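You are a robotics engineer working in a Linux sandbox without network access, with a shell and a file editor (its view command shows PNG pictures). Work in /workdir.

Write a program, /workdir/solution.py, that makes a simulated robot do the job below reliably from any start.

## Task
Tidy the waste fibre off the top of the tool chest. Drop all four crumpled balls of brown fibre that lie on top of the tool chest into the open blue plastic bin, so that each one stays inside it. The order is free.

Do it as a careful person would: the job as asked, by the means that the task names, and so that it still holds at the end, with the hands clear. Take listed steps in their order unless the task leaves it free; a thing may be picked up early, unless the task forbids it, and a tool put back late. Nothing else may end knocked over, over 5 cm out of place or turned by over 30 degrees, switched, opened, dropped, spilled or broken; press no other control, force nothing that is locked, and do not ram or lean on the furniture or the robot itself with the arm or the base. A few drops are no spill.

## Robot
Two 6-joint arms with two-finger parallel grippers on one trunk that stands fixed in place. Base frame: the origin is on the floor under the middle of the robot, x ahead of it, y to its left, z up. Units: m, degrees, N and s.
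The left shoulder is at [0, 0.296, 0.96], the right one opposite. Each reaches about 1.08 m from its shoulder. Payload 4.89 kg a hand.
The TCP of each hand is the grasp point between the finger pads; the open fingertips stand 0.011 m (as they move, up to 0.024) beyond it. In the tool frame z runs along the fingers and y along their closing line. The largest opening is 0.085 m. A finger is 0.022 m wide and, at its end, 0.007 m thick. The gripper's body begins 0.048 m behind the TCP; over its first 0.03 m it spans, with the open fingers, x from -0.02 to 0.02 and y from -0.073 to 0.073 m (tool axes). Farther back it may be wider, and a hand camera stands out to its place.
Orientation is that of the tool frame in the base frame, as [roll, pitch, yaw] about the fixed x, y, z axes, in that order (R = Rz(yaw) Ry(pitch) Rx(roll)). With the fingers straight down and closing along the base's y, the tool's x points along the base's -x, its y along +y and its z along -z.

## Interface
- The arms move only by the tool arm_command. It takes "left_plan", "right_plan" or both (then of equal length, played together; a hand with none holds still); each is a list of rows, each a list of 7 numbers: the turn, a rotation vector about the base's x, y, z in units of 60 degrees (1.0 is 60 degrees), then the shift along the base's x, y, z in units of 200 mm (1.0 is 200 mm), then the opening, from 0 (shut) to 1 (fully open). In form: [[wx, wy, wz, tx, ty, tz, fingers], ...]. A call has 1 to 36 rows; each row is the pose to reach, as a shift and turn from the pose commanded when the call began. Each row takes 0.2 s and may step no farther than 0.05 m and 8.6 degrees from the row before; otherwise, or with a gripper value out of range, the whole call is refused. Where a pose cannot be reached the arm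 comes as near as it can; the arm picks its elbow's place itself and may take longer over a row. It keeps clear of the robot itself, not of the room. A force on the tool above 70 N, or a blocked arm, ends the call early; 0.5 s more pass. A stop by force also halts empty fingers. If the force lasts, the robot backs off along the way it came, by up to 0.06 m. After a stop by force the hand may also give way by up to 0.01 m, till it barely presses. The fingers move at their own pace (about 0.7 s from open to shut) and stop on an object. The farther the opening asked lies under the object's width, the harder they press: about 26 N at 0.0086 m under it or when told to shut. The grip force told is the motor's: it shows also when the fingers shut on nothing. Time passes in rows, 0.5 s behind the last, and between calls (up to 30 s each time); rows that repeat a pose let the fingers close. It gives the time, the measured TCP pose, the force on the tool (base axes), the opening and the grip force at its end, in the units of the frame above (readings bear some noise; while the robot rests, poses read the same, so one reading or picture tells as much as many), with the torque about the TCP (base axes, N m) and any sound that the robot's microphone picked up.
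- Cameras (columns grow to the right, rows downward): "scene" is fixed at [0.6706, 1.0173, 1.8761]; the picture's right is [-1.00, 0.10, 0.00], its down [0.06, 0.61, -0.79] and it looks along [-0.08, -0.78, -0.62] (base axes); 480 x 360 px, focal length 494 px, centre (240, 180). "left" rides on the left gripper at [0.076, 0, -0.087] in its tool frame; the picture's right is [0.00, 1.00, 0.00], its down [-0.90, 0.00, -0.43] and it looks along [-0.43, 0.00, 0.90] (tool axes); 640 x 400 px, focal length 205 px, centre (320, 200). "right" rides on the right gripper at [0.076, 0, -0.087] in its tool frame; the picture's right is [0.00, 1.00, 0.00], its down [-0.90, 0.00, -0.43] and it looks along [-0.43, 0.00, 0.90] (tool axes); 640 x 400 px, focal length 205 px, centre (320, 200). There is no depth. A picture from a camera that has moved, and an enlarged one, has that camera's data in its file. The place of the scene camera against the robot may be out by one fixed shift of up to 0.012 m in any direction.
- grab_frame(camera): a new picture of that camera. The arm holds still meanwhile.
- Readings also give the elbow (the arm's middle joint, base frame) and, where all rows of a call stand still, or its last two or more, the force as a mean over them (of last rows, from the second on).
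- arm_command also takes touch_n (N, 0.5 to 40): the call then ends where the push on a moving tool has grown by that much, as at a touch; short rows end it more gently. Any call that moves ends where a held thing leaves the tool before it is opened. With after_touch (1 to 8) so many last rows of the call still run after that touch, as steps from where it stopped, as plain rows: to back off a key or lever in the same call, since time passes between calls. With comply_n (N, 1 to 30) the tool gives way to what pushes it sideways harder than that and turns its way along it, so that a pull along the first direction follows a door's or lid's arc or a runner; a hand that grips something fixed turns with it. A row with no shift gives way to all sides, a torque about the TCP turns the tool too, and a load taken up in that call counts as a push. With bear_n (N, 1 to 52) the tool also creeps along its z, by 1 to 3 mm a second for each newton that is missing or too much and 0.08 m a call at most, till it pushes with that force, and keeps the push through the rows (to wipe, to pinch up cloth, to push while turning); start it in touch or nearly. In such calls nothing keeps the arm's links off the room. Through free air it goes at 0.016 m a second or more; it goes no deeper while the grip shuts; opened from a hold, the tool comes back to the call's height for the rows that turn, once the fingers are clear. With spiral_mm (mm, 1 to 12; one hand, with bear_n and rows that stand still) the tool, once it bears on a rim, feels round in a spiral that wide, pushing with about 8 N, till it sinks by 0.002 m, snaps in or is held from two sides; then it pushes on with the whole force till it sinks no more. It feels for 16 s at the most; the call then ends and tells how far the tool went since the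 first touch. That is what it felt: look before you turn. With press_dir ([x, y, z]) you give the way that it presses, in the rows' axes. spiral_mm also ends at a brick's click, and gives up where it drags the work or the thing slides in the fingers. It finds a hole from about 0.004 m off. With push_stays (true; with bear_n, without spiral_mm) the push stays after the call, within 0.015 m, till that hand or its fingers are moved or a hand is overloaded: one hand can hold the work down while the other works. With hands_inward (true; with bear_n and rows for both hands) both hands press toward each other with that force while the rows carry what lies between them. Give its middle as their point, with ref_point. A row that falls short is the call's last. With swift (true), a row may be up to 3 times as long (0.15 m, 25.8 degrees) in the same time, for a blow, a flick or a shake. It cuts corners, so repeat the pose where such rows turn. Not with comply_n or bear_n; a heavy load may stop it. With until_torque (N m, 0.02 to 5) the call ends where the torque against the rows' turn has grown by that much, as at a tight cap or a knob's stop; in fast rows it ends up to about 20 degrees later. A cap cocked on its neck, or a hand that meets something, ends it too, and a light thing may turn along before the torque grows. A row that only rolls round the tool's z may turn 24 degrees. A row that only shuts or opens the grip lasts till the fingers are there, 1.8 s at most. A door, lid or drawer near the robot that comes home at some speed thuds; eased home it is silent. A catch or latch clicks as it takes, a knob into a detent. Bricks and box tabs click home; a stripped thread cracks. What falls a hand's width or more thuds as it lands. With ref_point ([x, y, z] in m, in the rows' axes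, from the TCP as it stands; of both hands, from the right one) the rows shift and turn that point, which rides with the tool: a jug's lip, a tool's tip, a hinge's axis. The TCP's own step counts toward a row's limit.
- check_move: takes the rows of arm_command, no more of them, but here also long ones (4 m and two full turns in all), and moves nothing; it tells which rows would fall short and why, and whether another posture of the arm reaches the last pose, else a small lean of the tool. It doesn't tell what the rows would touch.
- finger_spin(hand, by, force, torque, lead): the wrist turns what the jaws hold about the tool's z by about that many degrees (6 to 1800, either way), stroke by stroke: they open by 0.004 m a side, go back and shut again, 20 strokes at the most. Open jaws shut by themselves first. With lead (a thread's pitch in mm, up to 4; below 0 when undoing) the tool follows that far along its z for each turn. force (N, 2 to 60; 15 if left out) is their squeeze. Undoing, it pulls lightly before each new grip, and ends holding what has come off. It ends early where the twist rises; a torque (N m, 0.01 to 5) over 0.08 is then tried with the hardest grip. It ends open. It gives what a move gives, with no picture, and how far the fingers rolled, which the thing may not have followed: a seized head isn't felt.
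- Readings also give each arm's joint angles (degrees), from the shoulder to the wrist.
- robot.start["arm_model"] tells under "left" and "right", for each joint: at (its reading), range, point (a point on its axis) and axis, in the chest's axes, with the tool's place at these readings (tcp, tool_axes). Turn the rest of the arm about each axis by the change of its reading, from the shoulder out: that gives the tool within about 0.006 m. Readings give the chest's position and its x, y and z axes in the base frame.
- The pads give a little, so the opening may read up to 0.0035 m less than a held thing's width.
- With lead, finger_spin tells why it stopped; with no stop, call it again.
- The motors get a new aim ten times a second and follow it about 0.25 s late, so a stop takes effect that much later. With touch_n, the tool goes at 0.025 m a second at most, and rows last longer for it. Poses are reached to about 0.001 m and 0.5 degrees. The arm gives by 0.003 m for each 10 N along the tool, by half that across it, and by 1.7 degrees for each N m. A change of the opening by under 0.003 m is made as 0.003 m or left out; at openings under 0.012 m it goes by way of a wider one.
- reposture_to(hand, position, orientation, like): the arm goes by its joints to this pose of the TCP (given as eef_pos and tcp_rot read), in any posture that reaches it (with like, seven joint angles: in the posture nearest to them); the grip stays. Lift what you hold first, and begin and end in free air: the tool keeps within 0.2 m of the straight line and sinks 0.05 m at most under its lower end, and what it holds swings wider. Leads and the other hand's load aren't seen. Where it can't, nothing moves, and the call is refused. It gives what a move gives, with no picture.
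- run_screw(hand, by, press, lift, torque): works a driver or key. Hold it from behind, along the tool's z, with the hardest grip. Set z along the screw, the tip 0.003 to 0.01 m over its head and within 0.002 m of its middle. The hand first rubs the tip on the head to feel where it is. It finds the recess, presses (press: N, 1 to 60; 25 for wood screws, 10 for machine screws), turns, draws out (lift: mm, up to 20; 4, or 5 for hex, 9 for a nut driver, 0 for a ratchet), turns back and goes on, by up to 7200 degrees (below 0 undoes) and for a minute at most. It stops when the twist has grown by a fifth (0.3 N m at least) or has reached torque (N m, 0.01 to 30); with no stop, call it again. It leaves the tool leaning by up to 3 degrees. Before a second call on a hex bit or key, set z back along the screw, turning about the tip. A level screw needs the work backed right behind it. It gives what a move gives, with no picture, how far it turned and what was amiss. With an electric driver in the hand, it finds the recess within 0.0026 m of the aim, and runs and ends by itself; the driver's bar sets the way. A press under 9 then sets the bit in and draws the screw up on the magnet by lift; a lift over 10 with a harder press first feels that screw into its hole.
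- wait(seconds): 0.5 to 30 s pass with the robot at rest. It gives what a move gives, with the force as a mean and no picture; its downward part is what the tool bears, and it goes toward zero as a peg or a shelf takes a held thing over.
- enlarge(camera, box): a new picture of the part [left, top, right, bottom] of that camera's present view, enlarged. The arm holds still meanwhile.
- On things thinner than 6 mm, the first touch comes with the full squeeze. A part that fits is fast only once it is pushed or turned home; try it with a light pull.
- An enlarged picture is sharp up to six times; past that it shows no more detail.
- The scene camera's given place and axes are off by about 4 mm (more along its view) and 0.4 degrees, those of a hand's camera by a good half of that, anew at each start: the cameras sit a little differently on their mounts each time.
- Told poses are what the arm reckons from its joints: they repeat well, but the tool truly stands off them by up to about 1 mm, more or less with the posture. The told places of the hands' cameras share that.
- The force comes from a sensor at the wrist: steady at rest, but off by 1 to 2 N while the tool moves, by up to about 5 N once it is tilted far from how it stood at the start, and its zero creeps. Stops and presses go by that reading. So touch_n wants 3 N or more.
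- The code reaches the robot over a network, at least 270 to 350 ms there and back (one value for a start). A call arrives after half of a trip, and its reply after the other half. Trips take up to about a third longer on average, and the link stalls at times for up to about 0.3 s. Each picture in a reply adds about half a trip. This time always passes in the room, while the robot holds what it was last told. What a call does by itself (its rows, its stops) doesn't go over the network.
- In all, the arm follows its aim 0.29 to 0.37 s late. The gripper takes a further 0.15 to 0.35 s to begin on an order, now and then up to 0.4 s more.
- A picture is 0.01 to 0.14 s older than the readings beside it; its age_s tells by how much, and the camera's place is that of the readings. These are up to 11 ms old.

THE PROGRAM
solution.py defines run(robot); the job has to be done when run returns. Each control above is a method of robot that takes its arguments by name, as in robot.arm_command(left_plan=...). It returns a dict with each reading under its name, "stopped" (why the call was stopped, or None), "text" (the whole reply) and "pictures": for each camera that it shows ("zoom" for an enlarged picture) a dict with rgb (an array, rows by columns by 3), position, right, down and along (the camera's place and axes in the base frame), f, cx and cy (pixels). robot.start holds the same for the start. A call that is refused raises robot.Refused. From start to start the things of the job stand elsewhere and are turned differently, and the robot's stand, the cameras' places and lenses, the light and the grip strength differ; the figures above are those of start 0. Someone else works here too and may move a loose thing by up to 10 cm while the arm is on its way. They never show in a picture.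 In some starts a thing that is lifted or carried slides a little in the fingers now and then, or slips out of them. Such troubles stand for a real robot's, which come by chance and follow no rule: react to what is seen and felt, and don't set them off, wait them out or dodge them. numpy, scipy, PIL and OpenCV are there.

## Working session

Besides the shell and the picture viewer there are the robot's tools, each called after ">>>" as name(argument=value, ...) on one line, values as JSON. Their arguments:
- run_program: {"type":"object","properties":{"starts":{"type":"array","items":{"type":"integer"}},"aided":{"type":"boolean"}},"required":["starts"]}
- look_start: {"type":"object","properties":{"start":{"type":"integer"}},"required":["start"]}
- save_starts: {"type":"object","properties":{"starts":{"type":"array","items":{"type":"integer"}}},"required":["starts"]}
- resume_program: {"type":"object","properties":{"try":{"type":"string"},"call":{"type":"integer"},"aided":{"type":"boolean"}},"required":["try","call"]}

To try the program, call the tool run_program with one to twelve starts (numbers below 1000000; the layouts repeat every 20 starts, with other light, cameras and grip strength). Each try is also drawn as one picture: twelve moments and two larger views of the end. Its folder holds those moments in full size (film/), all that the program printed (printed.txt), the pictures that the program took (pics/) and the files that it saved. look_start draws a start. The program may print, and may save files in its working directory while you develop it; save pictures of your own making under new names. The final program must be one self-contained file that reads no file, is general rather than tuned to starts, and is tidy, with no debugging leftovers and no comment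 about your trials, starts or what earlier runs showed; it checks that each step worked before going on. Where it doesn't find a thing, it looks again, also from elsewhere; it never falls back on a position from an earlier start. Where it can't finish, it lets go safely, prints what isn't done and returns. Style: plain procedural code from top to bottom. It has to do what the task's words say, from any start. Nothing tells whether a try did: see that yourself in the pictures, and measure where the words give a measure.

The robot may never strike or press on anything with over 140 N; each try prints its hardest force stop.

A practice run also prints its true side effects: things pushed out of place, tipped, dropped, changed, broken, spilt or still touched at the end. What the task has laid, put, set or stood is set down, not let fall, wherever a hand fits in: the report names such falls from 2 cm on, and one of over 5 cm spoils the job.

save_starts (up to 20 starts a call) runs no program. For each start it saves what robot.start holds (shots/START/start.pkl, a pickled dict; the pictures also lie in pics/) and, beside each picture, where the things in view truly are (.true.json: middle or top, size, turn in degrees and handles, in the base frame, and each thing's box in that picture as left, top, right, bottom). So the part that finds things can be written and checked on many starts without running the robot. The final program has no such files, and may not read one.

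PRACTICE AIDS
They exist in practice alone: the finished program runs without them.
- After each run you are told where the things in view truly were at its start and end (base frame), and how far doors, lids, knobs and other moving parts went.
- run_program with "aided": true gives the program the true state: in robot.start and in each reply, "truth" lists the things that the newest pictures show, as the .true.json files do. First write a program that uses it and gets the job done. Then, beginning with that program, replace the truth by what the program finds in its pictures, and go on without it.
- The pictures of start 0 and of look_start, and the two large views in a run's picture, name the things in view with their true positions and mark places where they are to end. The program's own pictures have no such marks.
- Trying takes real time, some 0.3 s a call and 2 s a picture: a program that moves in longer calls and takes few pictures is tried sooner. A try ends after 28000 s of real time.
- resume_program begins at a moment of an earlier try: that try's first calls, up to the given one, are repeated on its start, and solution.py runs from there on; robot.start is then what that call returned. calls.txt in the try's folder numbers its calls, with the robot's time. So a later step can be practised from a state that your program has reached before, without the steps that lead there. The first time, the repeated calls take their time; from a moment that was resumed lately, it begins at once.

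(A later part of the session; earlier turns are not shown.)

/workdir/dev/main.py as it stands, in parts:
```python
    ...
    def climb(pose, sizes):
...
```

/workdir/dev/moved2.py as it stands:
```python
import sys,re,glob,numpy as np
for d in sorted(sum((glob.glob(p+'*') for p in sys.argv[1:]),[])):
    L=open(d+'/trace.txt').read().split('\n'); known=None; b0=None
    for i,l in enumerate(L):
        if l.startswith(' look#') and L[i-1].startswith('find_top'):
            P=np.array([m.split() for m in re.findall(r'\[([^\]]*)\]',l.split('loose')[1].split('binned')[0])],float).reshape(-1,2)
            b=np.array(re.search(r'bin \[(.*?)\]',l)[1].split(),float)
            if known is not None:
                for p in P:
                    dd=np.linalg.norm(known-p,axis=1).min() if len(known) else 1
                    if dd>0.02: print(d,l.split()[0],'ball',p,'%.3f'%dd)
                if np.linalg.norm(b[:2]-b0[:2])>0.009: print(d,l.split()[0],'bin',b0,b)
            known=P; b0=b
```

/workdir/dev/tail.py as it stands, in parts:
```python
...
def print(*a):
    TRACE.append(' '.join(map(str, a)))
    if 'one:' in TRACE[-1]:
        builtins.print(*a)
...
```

>>> run_program(starts=[3205,3306,3407,3508,3609,3710,3811,3912,4019,4113,4218,4301])

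```text
start 3205: the program ran to its end; ended at 305 s after 141 calls; force stops 0; side effects: none; picture: runs/013_start3205/film.png
truly, at the start (base frame, m): matted fibre clump middle [0.641, -0.23, 0.987], turned -101.0 degrees; parts bin middle [0.678, 0.026, 1.022], turned -70.0 degrees; matted fibre clump middle [0.794, -0.16, 0.985], turned -73.0 degrees; matted fibre clump middle [0.855, 0.307, 0.982], turned 152.0 degrees; matted fibre clump middle [0.553, 0.217, 0.985], turned 11.0 degrees
truly, at the end (base frame, m): matted fibre clump middle [0.613, -0.023, 0.981], turned 26.0 degrees; parts bin middle [0.678, 0.026, 1.022], turned -70.0 degrees; matted fibre clump middle [0.707, 0.018, 0.979], turned -73.0 degrees; matted fibre clump middle [0.642, 0.027, 0.983], turned 140.0 degrees; matted fibre clump middle [0.687, 0.072, 0.978], turned 21.0 degrees
truly, parts that move: top tool chest drawer slides from 0 (shut) to 375 (open) mm: 0 at the start, 0 to 0 on the way, 0 at the end; second tool chest drawer slides from 0 (shut) to 375 (open) mm: 0 at the start, 0 to 0 on the way, 0 at the end; third tool chest drawer slides from 0 (shut) to 375 (open) mm: 0 at the start, 0 to 0 on the way, 0 at the end; fourth tool chest drawer slides from 0 (shut) to 375 (open) mm: 0 at the start, 0 to 0 on the way, 0 at the end
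Done: all four balls are in the bin.

start 3306: the program ran to its end; ended at 321 s after 153 calls; force stops 0; side effects: none; picture: runs/013_start3306/film.png
truly, at the start (base frame, m): matted fibre clump middle [0.521, -0.155, 0.987], turned -45.0 degrees; parts bin middle [0.611, 0.017, 1.022], turned 111.0 degrees; matted fibre clump middle [0.572, -0.233, 0.985], turned -84.0 degrees; matted fibre clump middle [0.642, 0.195, 0.982], turned -106.0 degrees; matted fibre clump middle [0.492, 0.233, 0.985], turned 167.0 degrees
truly, at the end (base frame, m): matted fibre clump middle [0.55, 0.009, 0.983], turned 133.0 degrees; parts bin middle [0.611, 0.017, 1.022], turned 111.0 degrees; matted fibre clump middle [0.608, -0.002, 0.989], turned -104.0 degrees; matted fibre clump middle [0.649, 0.026, 0.983], turned -95.0 degrees; matted fibre clump middle [0.59, 0.039, 0.989], turned 104.0 degrees
truly, parts that move: top tool chest drawer slides from 0 (shut) to 375 (open) mm: 0 at the start, 0 to 0 on the way, 0 at the end; second tool chest drawer slides from 0 (shut) to 375 (open) mm: 0 at the start, 0 to 0 on the way, 0 at the end; third tool chest drawer slides from 0 (shut) to 375 (open) mm: 0 at the start, 0 to 0 on the way, 0 at the end; fourth tool chest drawer slides from 0 (shut) to 375 (open) mm: 0 at the start, 0 to 0 on the way, 0 at the end
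Done: all four balls are in the bin.

start 3407: the program ran to its end; ended at 315 s after 149 calls; force stops 0; side effects: none; picture: runs/013_start3407/film.png
truly, at the start (base frame, m): matted fibre clump middle [0.512, -0.185, 0.987], turned -4.0 degrees; parts bin middle [0.663, 0.007, 1.022], turned -157.0 degrees; matted fibre clump middle [0.637, -0.21, 0.985], turned 41.0 degrees; matted fibre clump middle [0.492, 0.231, 0.982], turned -86.0 degrees; matted fibre clump middle [0.622, 0.22, 0.985], turned 39.0 degrees
truly, at the end (base frame, m): matted fibre clump middle [0.622, 0.011, 0.991], turned 29.0 degrees; parts bin middle [0.663, 0.007, 1.022], turned -157.0 degrees; matted fibre clump middle [0.659, 0.015, 0.997], turned 34.0 degrees; matted fibre clump middle [0.707, -0.017, 0.983], turned -153.0 degrees; matted fibre clump middle [0.66, 0.059, 0.989], turned 105.0 degrees; pipe offcut middle [0.706, 0.24, 0.98], turned 90.0 degrees
truly, parts that move: top tool chest drawer slides from 0 (shut) to 375 (open) mm: 0 at the start, 0 to 0 on the way, 0 at the end; second tool chest drawer slides from 0 (shut) to 375 (open) mm: 0 at the start, 0 to 0 on the way, 0 at the end; third tool chest drawer slides from 0 (shut) to 375 (open) mm: 0 at the start, 0 to 0 on the way, 0 at the end
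Done: all four balls are in the bin.

start 3508: the program ran to its end; ended at 295 s after 137 calls; force stops 0; side effects: none; picture: runs/013_start3508/film.png
truly, at the start (base frame, m): matted fibre clump middle [0.499, -0.123, 0.987], turned -122.0 degrees; parts bin middle [0.738, 0.076, 1.022], turned 92.0 degrees; matted fibre clump middle [0.872, -0.111, 0.985], turned -65.0 degrees; matted fibre clump middle [0.665, 0.321, 0.982], turned 28.0 degrees; matted fibre clump middle [0.505, 0.372, 0.985], turned 2.0 degrees
truly, at the end (base frame, m): matted fibre clump middle [0.761, 0.106, 0.991], turned -113.0 degrees; parts bin middle [0.738, 0.076, 1.022], turned 92.0 degrees; matted fibre clump middle [0.748, 0.042, 0.979], turned -97.0 degrees; matted fibre clump middle [0.717, 0.076, 0.983], turned 35.0 degrees; matted fibre clump middle [0.798, 0.079, 0.979], turned -11.0 degrees
truly, parts that move: top tool chest drawer slides from 0 (shut) to 375 (open) mm: 0 at the start, 0 to 0 on the way, 0 at the end; second tool chest drawer slides from 0 (shut) to 375 (open) mm: 0 at the start, 0 to 0 on the way, 0 at the end; third tool chest drawer slides from 0 (shut) to 375 (open) mm: 0 at the start, 0 to 0 on the way, 0 at the end; fourth tool chest drawer slides from 0 (shut) to 375 (open) mm: 0 at the start, 0 to 0 on the way, 0 at the end
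Done: all four balls are in the bin.

start 3609: the program ran to its end; ended at 310 s after 137 calls; force stops 0; side effects: none; picture: runs/013_start3609/film.png
truly, at the start (base frame, m): matted fibre clump middle [0.542, -0.13, 0.987], turned 74.0 degrees; parts bin middle [0.551, 0.072, 1.022], turned -116.0 degrees; matted fibre clump middle [0.631, -0.253, 0.985], turned 68.0 degrees; matted fibre clump middle [0.54, 0.257, 0.982], turned -88.0 degrees; matted fibre clump middle [0.763, 0.169, 0.985], turned -82.0 degrees
truly, at the end (base frame, m): matted fibre clump middle [0.581, 0.039, 0.991], turned 124.0 degrees; parts bin middle [0.551, 0.072, 1.022], turned -116.0 degrees; matted fibre clump middle [0.53, 0.034, 0.987], turned 75.0 degrees; matted fibre clump middle [0.565, 0.104, 0.983], turned -138.0 degrees; matted fibre clump middle [0.475, 0.082, 0.984], turned -51.0 degrees
truly, parts that move: top tool chest drawer slides from 0 (shut) to 375 (open) mm: 0 at the start, 0 to 0 on the way, 0 at the end; second tool chest drawer slides from 0 (shut) to 375 (open) mm: 0 at the start, 0 to 0 on the way, 0 at the end; third tool chest drawer slides from 0 (shut) to 375 (open) mm: 0 at the start, 0 to 0 on the way, 0 at the end; fourth tool chest drawer slides from 0 (shut) to 375 (open) mm: 0 at the start, 0 to 0 on the way, 0 at the end
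Done: all four balls are in the bin.

start 3710: the program ran to its end; ended at 305 s after 145 calls; force stops 0; side effects: none; picture: runs/013_start3710/film.png
truly, at the start (base frame, m): matted fibre clump middle [0.579, -0.07, 0.987], turned -164.0 degrees; parts bin middle [0.743, 0.021, 1.022], turned 172.0 degrees; matted fibre clump middle [0.829, -0.227, 0.985], turned -114.0 degrees; matted fibre clump middle [0.585, 0.239, 0.982], turned 153.0 degrees; matted fibre clump middle [0.559, 0.055, 0.985], turned -7.0 degrees
truly, at the end (base frame, m): matted fibre clump middle [0.777, 0.066, 0.991], turned -173.0 degrees; parts bin middle [0.743, 0.021, 1.022], turned 172.0 degrees; matted fibre clump middle [0.726, 0.062, 0.979], turned -157.0 degrees; matted fibre clump middle [0.751, 0.002, 0.983], turned 140.0 degrees; matted fibre clump middle [0.706, 0.103, 0.979], turned 155.0 degrees
truly, parts that move: top tool chest drawer slides from 0 (shut) to 375 (open) mm: 0 at the start, 0 to 0 on the way, 0 at the end; second tool chest drawer slides from 0 (shut) to 375 (open) mm: 0 at the start, 0 to 0 on the way, 0 at the end; third tool chest drawer slides from 0 (shut) to 375 (open) mm: 0 at the start, 0 to 0 on the way, 0 at the end; fourth tool chest drawer slides from 0 (shut) to 375 (open) mm: 0 at the start, 0 to 0 on the way, 0 at the end
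Done: all four balls are in the bin.

start 3811: the program ran to its end; ended at 321 s after 145 calls; force stops 0; side effects: none; picture: runs/013_start3811/film.png
truly, at the start (base frame, m): matted fibre clump middle [0.707, -0.063, 0.987], turned -83.0 degrees; parts bin middle [0.662, 0.07, 1.022], turned 92.0 degrees; matted fibre clump middle [0.917, -0.072, 0.985], turned 146.0 degrees; matted fibre clump middle [0.641, 0.331, 0.982], turned -71.0 degrees; matted fibre clump middle [0.84, 0.229, 0.985], turned -40.0 degrees
truly, at the end (base frame, m): matted fibre clump middle [0.745, 0.041, 0.984], turned 171.0 degrees; parts bin middle [0.662, 0.07, 1.022], turned 92.0 degrees; matted fibre clump middle [0.657, 0.041, 0.987], turned -146.0 degrees; matted fibre clump middle [0.647, 0.099, 0.983], turned -107.0 degrees; matted fibre clump middle [0.699, 0.045, 0.989], turned 43.0 degrees
truly, parts that move: top tool chest drawer slides from 0 (shut) to 375 (open) mm: 0 at the start, 0 to 0 on the way, 0 at the end; second tool chest drawer slides from 0 (shut) to 375 (open) mm: 0 at the start, 0 to 0 on the way, 0 at the end; third tool chest drawer slides from 0 (shut) to 375 (open) mm: 0 at the start, 0 to 0 on the way, 0 at the end; fourth tool chest drawer slides from 0 (shut) to 375 (open) mm: 0 at the start, 0 to 0 on the way, 0 at the end
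Done: all four balls are in the bin.

start 3912: the program ran to its end; ended at 302 s after 141 calls; force stops 0; side effects: none; picture: runs/013_start3912/film.png
truly, at the start (base frame, m): matted fibre clump middle [0.535, -0.164, 0.987], turned 62.0 degrees; parts bin middle [0.675, 0.153, 1.022], turned -156.0 degrees; matted fibre clump middle [0.599, -0.078, 0.985], turned 92.0 degrees; matted fibre clump middle [0.617, 0.352, 0.982], turned -78.0 degrees; matted fibre clump middle [0.866, 0.215, 0.985], turned -164.0 degrees
truly, at the end (base frame, m): matted fibre clump middle [0.644, 0.169, 0.983], turned -140.0 degrees; parts bin middle [0.675, 0.153, 1.022], turned -156.0 degrees; matted fibre clump middle [0.649, 0.116, 0.992], turned 98.0 degrees; matted fibre clump middle [0.703, 0.146, 0.986], turned -160.0 degrees; matted fibre clump middle [0.685, 0.235, 0.983], turned 14.0 degrees
truly, parts that move: top tool chest drawer slides from 0 (shut) to 375 (open) mm: 0 at the start, 0 to 0 on the way, 0 at the end; second tool chest drawer slides from 0 (shut) to 375 (open) mm: 0 at the start, 0 to 0 on the way, 0 at the end; third tool chest drawer slides from 0 (shut) to 375 (open) mm: 0 at the start, 0 to 0 on the way, 0 at the end; fourth tool chest drawer slides from 0 (shut) to 375 (open) mm: 0 at the start, 0 to 0 on the way, 0 at the end
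Done: all four balls are in the bin.

start 4019: the program ran to its end; ended at 322 s after 146 calls; force stops 0; side effects: none; picture: runs/013_start4019/film.png
truly, at the start (base frame, m): matted fibre clump middle [0.562, -0.164, 0.987], turned 28.0 degrees; parts bin middle [0.765, 0.053, 1.022], turned -179.0 degrees; matted fibre clump middle [0.699, -0.259, 0.985], turned -121.0 degrees; matted fibre clump middle [0.596, 0.207, 0.982], turned -70.0 degrees; matted fibre clump middle [0.615, 0.292, 0.985], turned -29.0 degrees
truly, at the end (base frame, m): matted fibre clump middle [0.786, 0.092, 0.993], turned 45.0 degrees; parts bin middle [0.765, 0.053, 1.022], turned -179.0 degrees; matted fibre clump middle [0.741, 0.01, 0.988], turned -40.0 degrees; matted fibre clump middle [0.805, 0.057, 0.983], turned -172.0 degrees; matted fibre clump middle [0.723, 0.04, 0.989], turned -76.0 degrees
truly, parts that move: top tool chest drawer slides from 0 (shut) to 375 (open) mm: 0 at the start, 0 to 0 on the way, 0 at the end; second tool chest drawer slides from 0 (shut) to 375 (open) mm: 0 at the start, 0 to 0 on the way, 0 at the end; third tool chest drawer slides from 0 (shut) to 375 (open) mm: 0 at the start, 0 to 0 on the way, 0 at the end; fourth tool chest drawer slides from 0 (shut) to 375 (open) mm: 0 at the start, 0 to 0 on the way, 0 at the end
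Done: all four balls are in the bin.

start 4113: the program ran to its end; ended at 353 s after 160 calls; force stops 0; side effects: none; picture: runs/013_start4113/film.png
truly, at the start (base frame, m): matted fibre clump middle [0.538, -0.269, 0.987], turned -119.0 degrees; parts bin middle [0.705, -0.034, 1.022], turned 109.0 degrees; matted fibre clump middle [0.822, -0.285, 0.985], turned -35.0 degrees; matted fibre clump middle [0.702, 0.199, 0.982], turned 39.0 degrees; matted fibre clump middle [0.881, 0.135, 0.985], turned 32.0 degrees
truly, at the end (base frame, m): matted fibre clump middle [0.701, -0.01, 0.979], turned -172.0 degrees; parts bin middle [0.705, -0.034, 1.022], turned 109.0 degrees; matted fibre clump middle [0.675, -0.064, 0.989], turned -90.0 degrees; matted fibre clump middle [0.777, -0.017, 0.983], turned -66.0 degrees; matted fibre clump middle [0.73, -0.061, 0.981], turned 163.0 degrees
truly, parts that move: top tool chest drawer slides from 0 (shut) to 375 (open) mm: 0 at the start, 0 to 0 on the way, 0 at the end; second tool chest drawer slides from 0 (shut) to 375 (open) mm: 0 at the start, 0 to 0 on the way, 0 at the end; third tool chest drawer slides from 0 (shut) to 375 (open) mm: 0 at the start, 0 to 0 on the way, 0 at the end; fourth tool chest drawer slides from 0 (shut) to 375 (open) mm: 0 at the start, 0 to 0 on the way, 0 at the end
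Done: all four balls are in the bin.

start 4218: the program ran to its end; ended at 325 s after 153 calls; force stops 0; side effects: none; picture: runs/013_start4218/film.png
truly, at the start (base frame, m): matted fibre clump middle [0.53, -0.212, 0.987], turned -118.0 degrees; parts bin middle [0.589, -0.088, 1.022], turned -92.0 degrees; matted fibre clump middle [0.789, -0.218, 0.985], turned -128.0 degrees; matted fibre clump middle [0.636, 0.108, 0.982], turned -41.0 degrees; matted fibre clump middle [0.53, 0.044, 0.985], turned 7.0 degrees
truly, at the end (base frame, m): matted fibre clump middle [0.554, -0.132, 0.991], turned -86.0 degrees; parts bin middle [0.589, -0.088, 1.022], turned -92.0 degrees; matted fibre clump middle [0.557, -0.068, 0.989], turned -117.0 degrees; matted fibre clump middle [0.599, -0.059, 0.986], turned -97.0 degrees; matted fibre clump middle [0.618, -0.121, 0.984], turned -22.0 degrees
truly, parts that move: top tool chest drawer slides from 0 (shut) to 375 (open) mm: 0 at the start, 0 to 0 on the way, 0 at the end; second tool chest drawer slides from 0 (shut) to 375 (open) mm: 0 at the start, 0 to 0 on the way, 0 at the end; third tool chest drawer slides from 0 (shut) to 375 (open) mm: 0 at the start, 0 to 0 on the way, 0 at the end; fourth tool chest drawer slides from 0 (shut) to 375 (open) mm: 0 at the start, 0 to 0 on the way, 0 at the end
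Done: all four balls are in the bin.

start 4301: the program ran to its end; ended at 345 s after 151 calls; force stops 0; side effects: none; picture: runs/013_start4301/film.png
truly, at the start (base frame, m): matted fibre clump middle [0.807, -0.241, 0.987], turned 97.0 degrees; parts bin middle [0.814, 0.006, 1.022], turned -92.0 degrees; matted fibre clump middle [0.873, -0.113, 0.985], turned 0.0 degrees; matted fibre clump middle [0.669, 0.145, 0.982], turned 38.0 degrees; matted fibre clump middle [0.625, 0.252, 0.985], turned 78.0 degrees
truly, at the end (base frame, m): matted fibre clump middle [0.863, 0.028, 0.991], turned -25.0 degrees; parts bin middle [0.814, 0.006, 1.022], turned -92.0 degrees; matted fibre clump middle [0.801, 0.019, 0.987], turned -59.0 degrees; matted fibre clump middle [0.755, 0.009, 0.983], turned 80.0 degrees; matted fibre clump middle [0.808, -0.039, 0.989], turned -114.0 degrees
truly, parts that move: top tool chest drawer slides from 0 (shut) to 375 (open) mm: 0 at the start, 0 to 0 on the way, 0 at the end; second tool chest drawer slides from 0 (shut) to 375 (open) mm: 0 at the start, 0 to 0 on the way, 0 at the end; third tool chest drawer slides from 0 (shut) to 375 (open) mm: 0 at the start, 0 to 0 on the way, 0 at the end; fourth tool chest drawer slides from 0 (shut) to 375 (open) mm: 0 at the start, 0 to 0 on the way, 0 at the end
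Done: all four balls are in the bin.
```

```bash
cd /workdir && python dev/ev.py runs/013_ | cut -c1-200; python dev/moved2.py runs/013_; grep -o "look#[0-9]* [a-z]* \|pipe \[[^]]*\]" runs/013_start3407/trace.txt | paste - - | tr '\n' ';'
```

```text
== runs/013_start3205 Done: all four balls are in the bin.
   grips 0.0504/0.6N 0.0412/0.1N 0.0444/-0.5N 0.0468/-0.2N
== runs/013_start3306 Done: all four balls are in the bin.
   grips 0.0516/1.0N 0.0432/3.0N 0.0413/3.1N 0.0451/6.4N
== runs/013_start3407 Done: all four balls are in the bin.
   grips 0.0428/0.6N 0.0408/0.9N 0.0405/0.5N 0.0456/0.3N
== runs/013_start3508 Done: all four balls are in the bin.
   grips 0.0402/0.1N 0.0382/-0.8N 0.0456/-0.2N 0.0417/-0.1N
== runs/013_start3609 Done: all four balls are in the bin.
   grips 0.042/0.6N 0.0455/1.4N 0.0455/-0.1N 0.0403/2.8N
== runs/013_start3710 Done: all four balls are in the bin.
   grips 0.0423/0.5N 0.0488/0.6N 0.0396/0.4N 0.0524/0.4N
== runs/013_start3811 Done: all four balls are in the bin.
   grips 0.0432/0.9N 0.0452/0.6N 0.0408/-1.7N 0.0524/0.9N
== runs/013_start3912 Done: all four balls are in the bin.
   grips 0.0473/1.6N 0.0461/0.2N 0.044/-0.2N 0.0381/-0.8N
== runs/013_start4019 Done: all four balls are in the bin.
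   grips 0.0396/2.9N 0.0423/-0.2N 0.0387/0.3N 0.0444/0.1N
== runs/013_start4113 Done: all four balls are in the bin.
   look#11 cmd t=134.5 l [  0.726   0.088   1.154   0.311 -11.29   80.796] w=0.0 F=[-0.4, -0.5, 0.2] stopped in row 10 (left hand): the held thing left the tool; the commanded pose is now the measured
   grips 0.0459/0.5N 0.042/2.0N 0.0444/0.8N 0.0417/0.3N 0.0384/-0.2N
== runs/013_start4218 Done: all four balls are in the bin.
   grips 0.042/0.1N 0.0368/0.4N 0.04/0.7N 0.0296/1.1N
== runs/013_start4301 Done: all four balls are in the bin.
   grips 0.0384/0.2N 0.0439/0.3N 0.046/0.5N 0.0529/3.5N
runs/013_start4113 look#12 ball [0.669 0.157] 0.060
look#0 lrs 	pipe [0.704 0.241];look#1 lrs 	pipe [0.703 0.241];look#2 lrs 	pipe [0.706 0.243];look#3 lrs 	pipe [0.704 0.244];look#4 lr 	pipe [0.704 0.245];look#5 l 	pipe [0.704 0.245];look#6 lrs 	pipe [0.705 0.244];look#7 lrs 	pipe [0.705 0.244];look#8 r 	pipe [0.705 0.244];look#9 lrs 	pipe [0.706 0.243];look#10 lrs 	pipe [0.705 0.239];look#11 lr 	pipe [0.703 0.239];look#12 r 	pipe [0.703 0.239];look#13 lrs 	pipe [0.706 0.243];look#14 l 	pipe [0.703 0.239];look#15 lrs 	pipe [0.706 0.243];look#16 lrs 	pipe [0.705 0.244];look#17 lr 	pipe [0.703 0.241];look#18 l 	pipe [0.703 0.241];look#19 lrs 	pipe [0.704 0.244];look#20 lrs 	pipe [0.704 0.244];look#21 r 	pipe [0.704 0.244];look#22 lrs 	pipe [0.706 0.243];look#23 lrs 	pipe [0.703 0.241];look#24 lrs 	pipe [0.705 0.241];look#25 lr 	pipe [0.705 0.241];look#26 r 	pipe [0.705 0.241];look#27 lrs 	pipe [0.705 0.241];look#28 l 	pipe [0.705 0.241];look#29 lrs 	pipe [0.706 0.243];look#30 lrs 	pipe [0.705 0.244];
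```

```bash
cd /workdir && grep -B9 -A9 "left the tool" runs/013_start4113/trace.txt | cut -c1-260; echo; grep -B10 -A16 -m1 "w=0.0296" runs/013_start4218/trace.txt | cut -c1-220
python - <<'E'
import re,glob
# width changes while carrying
for d in sorted(glob.glob('runs/009_*')+glob.glob('runs/01[013]_*')):
    L=open(d+'/trace.txt').read().split('\n'); seq=None
    for l in L:
        if l.startswith('reach_in -> True'): seq=[]
        elif seq is not None and l.startswith('   cmd'):
            w=float(re.search(r'w=(\S+)',l)[1])
            if seq and w>seq[-1]+0.01:
                if max(seq)-min(seq)>0.0025: print(d,seq)
                seq=None
            else: seq.append(w)
E
```

```text
   cmd t=117.3 l [ 0.7    0.204  1.054 -0.212 -0.07  44.9  ] w=0.0852 F=[0.1, -0.4, 1.0]  
 look#10 lr bin [  0.705  -0.035 107.5  ]  pipe [0.779 0.193] loose [ 0.822 -0.287]a42 [0.872 0.128]a29 [0.699 0.202]a40 binned a27 0.4s
   cmd t=123.0 l [ 0.7    0.204  0.988  0.283 -0.    44.9  ] w=0.0852 F=[-0.1, -0.4, 0.9]  
 look#11 l bin [  0.705  -0.035 107.5  ]  pipe [0.779 0.193] loose [0.698 0.199]a40 [ 0.822 -0.287]a42 [0.873 0.129]a28 binned a27 0.1s
reach_in -> True 0.6s
   cmd t=127.5 l [ 0.7    0.204  0.988  0.213 -0.069 45.4  ] w=0.042 F=[0.2, 0.2, 2.0]  
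   cmd t=130.8 l [ 0.699  0.204  1.154  0.213 -0.069 45.4  ] w=0.042 F=[0.1, -0.6, 0.0]  
pick -> True 1.3s
plan_release -> [  0.754  -0.038   1.014  -0.    -24.    120.   ] 0.8s
   cmd t=134.5 l [  0.726   0.088   1.154   0.311 -11.29   80.796] w=0.0 F=[-0.4, -0.5, 0.2] stopped in row 10 (left hand): the held thing left the tool; the commanded pose is now the measured one ['heard: thud']
drop -> None 0.8s
   cmd t=139.1 l [ 0.56   0.23   1.4   -0.079 -6.1    0.195] w=0.0852 F=[0.2, -0.6, 0.1]  
   cmd t=141.8 r [ 0.56  -0.19   1.4    0.09  -5.8   -0.095] w=0.0849 F=[-0.1, 0.0, 0.4]  
find_top -> 0.9604557791521651 0.2s
 look#12 lrs bin [  0.706  -0.033 109.5  ]  pipe [0.782 0.193] loose [ 0.825 -0.286]a40 [0.669 0.157]a35 [0.882 0.135]a28 binned a26 0.5s
plan_grasp -> hand=right pose=[ 0.825 -0.286  0.988  0.     0.    15.   ] opening=0.085 cost=38.279 room=0.025 0.2s
plan_grasp -> hand=left pose=[  0.669   0.157   0.988   0.      0.    -60.   ] opening=0.085 cost=33.992 room=0.025 0.3s
plan_grasp -> hand=left pose=[  0.882   0.135   0.988  -0.    -16.      0.   ] opening=0.085 cost=52.076 room=0.015 0.3s
   cmd t=147.8 r [ 0.539 -0.38   1.4   -0.1   -6.3   -0.006] w=0.0849 F=[-0.2, 0.4, 0.3]  

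   cmd t=249.4 l [ 0.539  0.42   1.4   -0.09  -5.8    0.095] w=0.0848 F=[0.0, -0.8, 0.0]  
   cmd t=253.2 r [  0.789  -0.219   1.155   0.173   0.1   -59.9  ] w=0.0852 F=[-0.4, 0.0, 0.2]  
 look#24 lrs bin [  0.59   -0.087 269.5  ]  pipe [0.835 0.159] loose [ 0.791 -0.221]a37 binned a21 a29 a26 0.5s
plan_grasp -> hand=right pose=[  0.791  -0.221   0.988   0.      0.    -60.   ] opening=0.085 cost=36.33 room=0.024 0.2s
   cmd t=256.8 r [  0.79   -0.221   1.155   0.173   0.1   -59.9  ] w=0.0852 F=[-0.8, -0.1, 0.0]  
   cmd t=262.0 r [  0.791  -0.221   1.052  -0.026  -0.36  -60.399] w=0.0852 F=[-0.2, -0.5, 0.3]  
 look#25 lr bin [  0.59   -0.087 269.5  ]  pipe [0.837 0.157] loose [ 0.79 -0.22]a36 binned a24 a31 a26 0.5s
   cmd t=267.7 r [  0.791  -0.221   0.988  -0.237   0.209 -59.9  ] w=0.0852 F=[-0.4, 0.0, 0.3]  
 look#26 r bin [  0.59   -0.087 269.5  ]  pipe [0.837 0.157] loose [ 0.789 -0.218]a37 binned a24 a31 a26 0.2s
reach_in -> True 0.7s
   cmd t=272.5 r [  0.791  -0.221   0.988  -0.237   0.209 -59.9  ] w=0.0296 F=[-0.5, 0.0, 1.1]  
   cmd t=275.8 r [  0.791  -0.22    1.155  -0.237   0.209 -59.9  ] w=0.0296 F=[0.2, -0.6, -0.9]  
pick -> True 1.4s
plan_release -> [  0.624  -0.087   1.042   0.      0.    -45.   ] 1.5s
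   cmd t=280.7 r [  0.624  -0.086   1.154   0.      0.283 -45.1  ] w=0.0296 F=[-0.1, -0.3, -0.2]  
 look#27 lrs bin [  0.593  -0.085 267.   ]  pipe [0.837 0.157] loose binned a37 a26 a29 a17 0.6s
plan_release -> [  0.567  -0.084   1.042   0.      0.    -45.   ] 1.9s
   cmd t=286.3 r [  0.568  -0.084   1.155  -0.211  -0.214 -44.6  ] w=0.0296 F=[0.2, -0.1, -0.2]  
 look#28 lrs bin [  0.593  -0.085 267.5  ]  pipe [0.837 0.159] loose binned a28 a31 a25 a33 0.5s
   cmd t=294.6 r [  0.567  -0.084   1.042   0.142  -0.141 -44.9  ] w=0.0296 F=[-0.1, 0.1, 0.2]  
 look#29 l bin [  0.59   -0.089 268.   ]  pipe [0.837 0.157] loose binned a25 a32 a28 a32 0.3s
   cmd t=297.3 r [  0.567  -0.084   1.042   0.142  -0.141 -44.9  ] w=0.052 F=[-0.2, 0.1, 0.1]  
   cmd t=300.0 r [  0.567  -0.084   1.154   0.142  -0.141 -44.9  ] w=0.052 F=[-0.2, 0.0, -0.4]  
   cmd t=302.2 r [  0.567  -0.084   1.154   0.142  -0.141 -44.9  ] w=0.0852 F=[-0.2, -0.4, -0.3]  
drop -> None 4.9s
   cmd t=305.6 r [ 0.56  -0.19   1.4    0.048 -6.001 -0.495] w=0.0852 F=[-0.5, -0.3, -0.3]  
   cmd t=308.4 l [ 0.56   0.23   1.401  0.068 -6.2   -0.295] w=0.0848 F=[0.9, -0.4, -0.9]  
runs/009_start100 [0.0545, 0.0545, 0.0512, 0.0512, 0.0512]
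runs/009_start1217 [0.0444, 0.0405, 0.0405, 0.0405, 0.04]
runs/009_start403 [0.0436, 0.0436, 0.0392, 0.0392, 0.0316]
runs/009_start403 [0.0416, 0.0416, 0.0204, 0.0]
runs/009_start504 [0.0411, 0.0328, 0.026, 0.026, 0.026]
runs/009_start605 [0.0496, 0.0496, 0.0447, 0.0447, 0.0447]
runs/009_start706 [0.0441, 0.0385, 0.0385, 0.0385]
runs/011_start2417 [0.0405, 0.0405, 0.0356, 0.0356, 0.0356]
runs/011_start2417 [0.0435, 0.0377, 0.0377, 0.0377, 0.0368]
runs/011_start2700 [0.0405, 0.0405, 0.0405, 0.0372]
runs/013_start3205 [0.0468, 0.0424, 0.0424, 0.0424]
runs/013_start4113 [0.042, 0.042, 0.0]
```

```bash
cd /workdir && python - <<'E'
import re,ast
s=open('dev/main.py').read()
s=re.sub(r'\bstarts\b','guesses',s)
s=s.replace('''guesses = sorted((np.array(start, float) for start in guesses), key=score, reverse=True)[:4]
    pose, _ = max((climb(start, (0.012, 0.005)) for start in guesses), key=lambda fit: fit[1])''','''guesses = sorted((np.array(guess, float) for guess in guesses), key=score, reverse=True)[:4]
    pose, _ = max((climb(guess, (0.012, 0.005)) for guess in guesses), key=lambda fit: fit[1])''')
open('dev/main.py','w').write(s)
t=ast.parse(s)
names=[n.name for n in t.body if isinstance(n,ast.FunctionDef)]+[x.id for n in t.body if isinstance(n,ast.Assign) for tg in n.targets for x in ast.walk(tg) if isinstance(x,ast.Name)]
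print('unused',[n for n in names if len(re.findall(r'\b'+n+r'\b',s))<2])
print('long',[i+1 for i,l in enumerate(s.split('\n')) if len(l)>120])
print([l for l in s.split('\n') if re.search(r'print|open\(|truth|trial|pickle|guess',l)])
E
python -m pyflakes dev/main.py 2>&1 | head; cp dev/main.py solution.py && python -c "import solution" && md5sum solution.py && wc -l solution.py
```

```text
unused []
long []
['    """Distance from the bin\'s footprint, below zero within it."""', 'def fit_shape(world, views, evidence, faces, guesses, turns):', '    guesses = sorted((np.array(guess, float) for guess in guesses), key=score, reverse=True)[:4]', '    pose, _ = max((climb(guess, (0.012, 0.005)) for guess in guesses), key=lambda fit: fit[1])', '    evidence, guesses = [], []', '            guesses += [(*middle, yaw) for yaw in range(0, 180, 15)]', '    if not guesses:', '        guesses.append(world["bin"])', '    pose, support = fit_shape(world, views, evidence, bin_faces, guesses, turns=True)', '    evidence, guesses = [], []', '        guesses += [(*blob_middle(view, blob, view["z"]), 0) for blob in blobs(bright, 0.0003)[:3]]', '        guesses = [world["pipe"]]', '    if guesses:', '        pose, support = fit_shape(world, views, evidence, pipe_faces, guesses, turns=False)', '    print(f"Not done: {undone}." if undone else "Done: all four balls are in the bin.")']
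python3.13: No module named pyflakes
545296fcd28f0a955856289cd919d330  solution.py
1002 solution.py
```

>>> run_program(starts=[50000,51101,52202,53303,54404,55505,56606,57707,58808,59909,61010,62111])

```text
start 50000: the program ran to its end; ended at 317 s after 145 calls; force stops 0; side effects: none; picture: runs/014_start50000/film.png
truly, at the start (base frame, m): matted fibre clump middle [0.588, -0.246, 0.987], turned -18.0 degrees; parts bin middle [0.63, -0.002, 1.022], turned -81.0 degrees; matted fibre clump middle [0.814, -0.19, 0.985], turned -106.0 degrees; matted fibre clump middle [0.649, 0.175, 0.982], turned 104.0 degrees; matted fibre clump middle [0.658, 0.313, 0.985], turned 178.0 degrees
truly, at the end (base frame, m): matted fibre clump middle [0.642, 0.036, 0.991], turned -44.0 degrees; parts bin middle [0.63, -0.002, 1.022], turned -81.0 degrees; matted fibre clump middle [0.584, 0.008, 0.987], turned 177.0 degrees; matted fibre clump middle [0.604, -0.04, 0.983], turned 69.0 degrees; matted fibre clump middle [0.656, -0.014, 0.983], turned -129.0 degrees
truly, parts that move: top tool chest drawer slides from 0 (shut) to 375 (open) mm: 0 at the start, 0 to 0 on the way, 0 at the end; second tool chest drawer slides from 0 (shut) to 375 (open) mm: 0 at the start, 0 to 0 on the way, 0 at the end; third tool chest drawer slides from 0 (shut) to 375 (open) mm: 0 at the start, 0 to 0 on the way, 0 at the end
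Done: all four balls are in the bin.

start 51101: the program ran to its end; ended at 349 s after 150 calls; force stops 0; side effects: none; picture: runs/014_start51101/film.png
truly, at the start (base frame, m): matted fibre clump middle [0.807, -0.24, 0.987], turned 97.0 degrees; parts bin middle [0.814, 0.006, 1.022], turned -92.0 degrees; matted fibre clump middle [0.873, -0.113, 0.985], turned 0.0 degrees; matted fibre clump middle [0.669, 0.145, 0.982], turned 38.0 degrees; matted fibre clump middle [0.625, 0.253, 0.985], turned 78.0 degrees
truly, at the end (base frame, m): matted fibre clump middle [0.851, 0.042, 0.991], turned -117.0 degrees; parts bin middle [0.814, 0.006, 1.022], turned -92.0 degrees; matted fibre clump middle [0.734, 0.045, 0.988], turned 64.0 degrees; matted fibre clump middle [0.784, 0.049, 0.993], turned -4.0 degrees; matted fibre clump middle [0.819, -0.014, 0.989], turned -139.0 degrees
truly, parts that move: top tool chest drawer slides from 0 (shut) to 375 (open) mm: 0 at the start, 0 to 0 on the way, 0 at the end; second tool chest drawer slides from 0 (shut) to 375 (open) mm: 0 at the start, 0 to 0 on the way, 0 at the end; third tool chest drawer slides from 0 (shut) to 375 (open) mm: 0 at the start, 0 to 0 on the way, 0 at the end; fourth tool chest drawer slides from 0 (shut) to 375 (open) mm: 0 at the start, 0 to 0 on the way, 0 at the end
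Done: all four balls are in the bin.

start 52202: the program ran to its end; ended at 407 s after 185 calls; force stops 0; side effects: none; picture: runs/014_start52202/film.png
truly, at the start (base frame, m): matted fibre clump middle [0.53, -0.224, 0.987], turned 143.0 degrees; parts bin middle [0.759, 0.019, 1.022], turned -160.0 degrees; matted fibre clump middle [0.707, -0.194, 0.985], turned -67.0 degrees; matted fibre clump middle [0.53, 0.243, 0.982], turned -17.0 degrees; matted fibre clump middle [0.62, 0.23, 0.985], turned -21.0 degrees
truly, at the end (base frame, m): matted fibre clump middle [0.79, 0.052, 0.991], turned -132.0 degrees; parts bin middle [0.759, 0.019, 1.022], turned -160.0 degrees; matted fibre clump middle [0.814, -0.015, 0.979], turned 116.0 degrees; matted fibre clump middle [0.75, -0.052, 0.98], turned -138.0 degrees; matted fibre clump middle [0.716, 0.009, 0.983], turned -17.0 degrees
truly, parts that move: top tool chest drawer slides from 0 (shut) to 375 (open) mm: 0 at the start, 0 to 0 on the way, 0 at the end; second tool chest drawer slides from 0 (shut) to 375 (open) mm: 0 at the start, 0 to 0 on the way, 0 at the end; third tool chest drawer slides from 0 (shut) to 375 (open) mm: 0 at the start, 0 to 0 on the way, 0 at the end; fourth tool chest drawer slides from 0 (shut) to 375 (open) mm: 0 at the start, 0 to 0 on the way, 0 at the end
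Done: all four balls are in the bin.

start 53303: the program ran to its end; ended at 372 s after 172 calls; force stops 0; side effects: none; picture: runs/014_start53303/film.png
truly, at the start (base frame, m): matted fibre clump middle [0.641, -0.111, 0.987], turned -90.0 degrees; parts bin middle [0.644, 0.058, 1.022], turned -83.0 degrees; matted fibre clump middle [0.596, -0.229, 0.985], turned -124.0 degrees; matted fibre clump middle [0.502, 0.251, 0.982], turned 19.0 degrees; matted fibre clump middle [0.612, 0.248, 0.985], turned -147.0 degrees
truly, at the end (base frame, m): matted fibre clump middle [0.627, 0.036, 0.991], turned -140.0 degrees; parts bin middle [0.644, 0.058, 1.022], turned -83.0 degrees; matted fibre clump middle [0.708, 0.047, 0.988], turned -18.0 degrees; matted fibre clump middle [0.598, 0.088, 0.983], turned -64.0 degrees; matted fibre clump middle [0.661, 0.066, 0.989], turned 178.0 degrees
truly, parts that move: top tool chest drawer slides from 0 (shut) to 375 (open) mm: 0 at the start, 0 to 0 on the way, 0 at the end; second tool chest drawer slides from 0 (shut) to 375 (open) mm: 0 at the start, 0 to 0 on the way, 0 at the end; third tool chest drawer slides from 0 (shut) to 375 (open) mm: 0 at the start, 0 to 0 on the way, 0 at the end; fourth tool chest drawer slides from 0 (shut) to 375 (open) mm: 0 at the start, 0 to 0 on the way, 0 at the end
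Done: all four balls are in the bin.

start 54404: the program ran to its end; ended at 320 s after 145 calls; force stops 0; side effects: none; picture: runs/014_start54404/film.png
truly, at the start (base frame, m): matted fibre clump middle [0.564, -0.049, 0.987], turned -144.0 degrees; parts bin middle [0.765, -0.046, 1.022], turned 0.0 degrees; matted fibre clump middle [0.634, -0.318, 0.985], turned 173.0 degrees; matted fibre clump middle [0.505, 0.182, 0.982], turned 96.0 degrees; matted fibre clump middle [0.668, 0.194, 0.985], turned -67.0 degrees
truly, at the end (base frame, m): matted fibre clump middle [0.78, -0.04, 0.991], turned -159.0 degrees; parts bin middle [0.765, -0.046, 1.022], turned 0.0 degrees; matted fibre clump middle [0.735, -0.108, 0.979], turned 149.0 degrees; matted fibre clump middle [0.799, -0.105, 0.986], turned 156.0 degrees; matted fibre clump middle [0.74, -0.047, 0.989], turned -65.0 degrees
truly, parts that move: top tool chest drawer slides from 0 (shut) to 375 (open) mm: 0 at the start, 0 to 0 on the way, 0 at the end; second tool chest drawer slides from 0 (shut) to 375 (open) mm: 0 at the start, 0 to 0 on the way, 0 at the end; third tool chest drawer slides from 0 (shut) to 375 (open) mm: 0 at the start, 0 to 0 on the way, 0 at the end
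Done: all four balls are in the bin.

start 55505: the program ran to its end; ended at 309 s after 141 calls; force stops 0; side effects: none; picture: runs/014_start55505/film.png
truly, at the start (base frame, m): matted fibre clump middle [0.641, -0.23, 0.987], turned -101.0 degrees; parts bin middle [0.678, 0.026, 1.022], turned -70.0 degrees; matted fibre clump middle [0.794, -0.161, 0.985], turned -73.0 degrees; matted fibre clump middle [0.855, 0.306, 0.982], turned 152.0 degrees; matted fibre clump middle [0.553, 0.216, 0.985], turned 11.0 degrees
truly, at the end (base frame, m): matted fibre clump middle [0.721, 0.014, 0.991], turned -55.0 degrees; parts bin middle [0.678, 0.026, 1.022], turned -70.0 degrees; matted fibre clump middle [0.628, -0.034, 0.991], turned 45.0 degrees; matted fibre clump middle [0.662, 0.01, 0.983], turned 157.0 degrees; matted fibre clump middle [0.675, 0.062, 0.978], turned 85.0 degrees
truly, parts that move: top tool chest drawer slides from 0 (shut) to 375 (open) mm: 0 at the start, 0 to 0 on the way, 0 at the end; second tool chest drawer slides from 0 (shut) to 375 (open) mm: 0 at the start, 0 to 0 on the way, 0 at the end; third tool chest drawer slides from 0 (shut) to 375 (open) mm: 0 at the start, 0 to 0 on the way, 0 at the end; fourth tool chest drawer slides from 0 (shut) to 375 (open) mm: 0 at the start, 0 to 0 on the way, 0 at the end
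Done: all four balls are in the bin.

start 56606: the program ran to its end; ended at 308 s after 141 calls; force stops 0; side effects: none; picture: runs/014_start56606/film.png
truly, at the start (base frame, m): matted fibre clump middle [0.521, -0.155, 0.987], turned -45.0 degrees; parts bin middle [0.611, 0.017, 1.022], turned 111.0 degrees; matted fibre clump middle [0.572, -0.233, 0.985], turned -84.0 degrees; matted fibre clump middle [0.642, 0.195, 0.982], turned -106.0 degrees; matted fibre clump middle [0.492, 0.233, 0.985], turned 167.0 degrees
truly, at the end (base frame, m): matted fibre clump middle [0.646, -0.014, 0.991], turned 0.0 degrees; parts bin middle [0.611, 0.017, 1.022], turned 111.0 degrees; matted fibre clump middle [0.596, 0.011, 0.987], turned -85.0 degrees; matted fibre clump middle [0.632, 0.048, 0.986], turned -154.0 degrees; matted fibre clump middle [0.537, 0.002, 0.978], turned 121.0 degrees
truly, parts that move: top tool chest drawer slides from 0 (shut) to 375 (open) mm: 0 at the start, 0 to 0 on the way, 0 at the end; second tool chest drawer slides from 0 (shut) to 375 (open) mm: 0 at the start, 0 to 0 on the way, 0 at the end; third tool chest drawer slides from 0 (shut) to 375 (open) mm: 0 at the start, 0 to 0 on the way, 0 at the end; fourth tool chest drawer slides from 0 (shut) to 375 (open) mm: 0 at the start, 0 to 0 on the way, 0 at the end
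Done: all four balls are in the bin.

start 57707: the program ran to its end; ended at 307 s after 149 calls; force stops 0; side effects: none; picture: runs/014_start57707/film.png
truly, at the start (base frame, m): matted fibre clump middle [0.512, -0.185, 0.987], turned -4.0 degrees; parts bin middle [0.663, 0.007, 1.022], turned -157.0 degrees; matted fibre clump middle [0.637, -0.21, 0.985], turned 41.0 degrees; matted fibre clump middle [0.492, 0.231, 0.982], turned -86.0 degrees; matted fibre clump middle [0.622, 0.22, 0.985], turned 39.0 degrees
truly, at the end (base frame, m): matted fibre clump middle [0.605, 0.024, 0.991], turned 36.0 degrees; parts bin middle [0.663, 0.007, 1.022], turned -157.0 degrees; matted fibre clump middle [0.641, 0.017, 0.987], turned 10.0 degrees; matted fibre clump middle [0.699, 0.007, 0.986], turned -156.0 degrees; matted fibre clump middle [0.665, 0.094, 0.979], turned -41.0 degrees; pipe offcut middle [0.706, 0.24, 0.98], turned 90.0 degrees
truly, parts that move: top tool chest drawer slides from 0 (shut) to 375 (open) mm: 0 at the start, 0 to 0 on the way, 0 at the end; second tool chest drawer slides from 0 (shut) to 375 (open) mm: 0 at the start, 0 to 0 on the way, 0 at the end; third tool chest drawer slides from 0 (shut) to 375 (open) mm: 0 at the start, 0 to 0 on the way, 0 at the end
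Done: all four balls are in the bin.

start 58808: the program ran to its end; ended at 314 s after 137 calls; force stops 0; side effects: none; picture: runs/014_start58808/film.png
truly, at the start (base frame, m): matted fibre clump middle [0.499, -0.123, 0.987], turned -122.0 degrees; parts bin middle [0.738, 0.076, 1.022], turned 92.0 degrees; matted fibre clump middle [0.872, -0.111, 0.985], turned -65.0 degrees; matted fibre clump middle [0.665, 0.321, 0.982], turned 28.0 degrees; matted fibre clump middle [0.505, 0.372, 0.985], turned 2.0 degrees
truly, at the end (base frame, m): matted fibre clump middle [0.744, 0.121, 0.991], turned 28.0 degrees; parts bin middle [0.738, 0.076, 1.022], turned 92.0 degrees; matted fibre clump middle [0.676, 0.07, 0.979], turned 35.0 degrees; matted fibre clump middle [0.734, 0.056, 0.986], turned 46.0 degrees; matted fibre clump middle [0.791, 0.084, 0.989], turned 62.0 degrees
truly, parts that move: top tool chest drawer slides from 0 (shut) to 375 (open) mm: 0 at the start, 0 to 0 on the way, 0 at the end; second tool chest drawer slides from 0 (shut) to 375 (open) mm: 0 at the start, 0 to 0 on the way, 0 at the end; third tool chest drawer slides from 0 (shut) to 375 (open) mm: 0 at the start, 0 to 0 on the way, 0 at the end; fourth tool chest drawer slides from 0 (shut) to 375 (open) mm: 0 at the start, 0 to 0 on the way, 0 at the end
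Done: all four balls are in the bin.

start 59909: the program ran to its end; ended at 300 s after 137 calls; force stops 0; side effects: none; picture: runs/014_start59909/film.png
truly, at the start (base frame, m): matted fibre clump middle [0.542, -0.13, 0.987], turned 74.0 degrees; parts bin middle [0.551, 0.072, 1.022], turned -116.0 degrees; matted fibre clump middle [0.631, -0.253, 0.985], turned 68.0 degrees; matted fibre clump middle [0.539, 0.257, 0.982], turned -88.0 degrees; matted fibre clump middle [0.763, 0.17, 0.985], turned -82.0 degrees
truly, at the end (base frame, m): matted fibre clump middle [0.499, 0.089, 0.991], turned 102.0 degrees; parts bin middle [0.551, 0.072, 1.022], turned -116.0 degrees; matted fibre clump middle [0.511, 0.047, 0.979], turned -74.0 degrees; matted fibre clump middle [0.576, 0.071, 0.983], turned -104.0 degrees; matted fibre clump middle [0.543, 0.117, 0.978], turned -60.0 degrees
truly, parts that move: top tool chest drawer slides from 0 (shut) to 375 (open) mm: 0 at the start, 0 to 0 on the way, 0 at the end; second tool chest drawer slides from 0 (shut) to 375 (open) mm: 0 at the start, 0 to 0 on the way, 0 at the end; third tool chest drawer slides from 0 (shut) to 375 (open) mm: 0 at the start, 0 to 0 on the way, 0 at the end
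Done: all four balls are in the bin.

start 61010: the program ran to its end; ended at 300 s after 141 calls; force stops 0; side effects: none; picture: runs/014_start61010/film.png
truly, at the start (base frame, m): matted fibre clump middle [0.579, -0.07, 0.987], turned -164.0 degrees; parts bin middle [0.743, 0.021, 1.022], turned 172.0 degrees; matted fibre clump middle [0.829, -0.227, 0.985], turned -114.0 degrees; matted fibre clump middle [0.585, 0.239, 0.982], turned 153.0 degrees; matted fibre clump middle [0.559, 0.055, 0.985], turned -7.0 degrees
truly, at the end (base frame, m): matted fibre clump middle [0.715, 0.08, 0.984], turned -20.0 degrees; parts bin middle [0.743, 0.021, 1.022], turned 172.0 degrees; matted fibre clump middle [0.708, 0.03, 0.979], turned -117.0 degrees; matted fibre clump middle [0.754, -0.015, 0.983], turned 138.0 degrees; matted fibre clump middle [0.789, 0.072, 0.981], turned -156.0 degrees
truly, parts that move: top tool chest drawer slides from 0 (shut) to 375 (open) mm: 0 at the start, 0 to 0 on the way, 0 at the end; second tool chest drawer slides from 0 (shut) to 375 (open) mm: 0 at the start, 0 to 0 on the way, 0 at the end; third tool chest drawer slides from 0 (shut) to 375 (open) mm: 0 at the start, 0 to 0 on the way, 0 at the end; fourth tool chest drawer slides from 0 (shut) to 375 (open) mm: 0 at the start, 0 to 0 on the way, 0 at the end
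Done: all four balls are in the bin.

start 62111: the program ran to its end; ended at 321 s after 145 calls; force stops 0; side effects: none; picture: runs/014_start62111/film.png
truly, at the start (base frame, m): matted fibre clump middle [0.707, -0.063, 0.987], turned -83.0 degrees; parts bin middle [0.662, 0.07, 1.022], turned 92.0 degrees; matted fibre clump middle [0.917, -0.072, 0.985], turned 146.0 degrees; matted fibre clump middle [0.641, 0.331, 0.982], turned -71.0 degrees; matted fibre clump middle [0.84, 0.229, 0.985], turned -40.0 degrees
truly, at the end (base frame, m): matted fibre clump middle [0.629, 0.022, 0.991], turned -105.0 degrees; parts bin middle [0.662, 0.07, 1.022], turned 92.0 degrees; matted fibre clump middle [0.66, 0.06, 1.003], turned -152.0 degrees; matted fibre clump middle [0.652, 0.106, 0.983], turned -104.0 degrees; matted fibre clump middle [0.699, 0.078, 0.981], turned -26.0 degrees
truly, parts that move: top tool chest drawer slides from 0 (shut) to 375 (open) mm: 0 at the start, 0 to 0 on the way, 0 at the end; second tool chest drawer slides from 0 (shut) to 375 (open) mm: 0 at the start, 0 to 0 on the way, 0 at the end; third tool chest drawer slides from 0 (shut) to 375 (open) mm: 0 at the start, 0 to 0 on the way, 0 at the end; fourth tool chest drawer slides from 0 (shut) to 375 (open) mm: 0 at the start, 0 to 0 on the way, 0 at the end
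Done: all four balls are in the bin.
```

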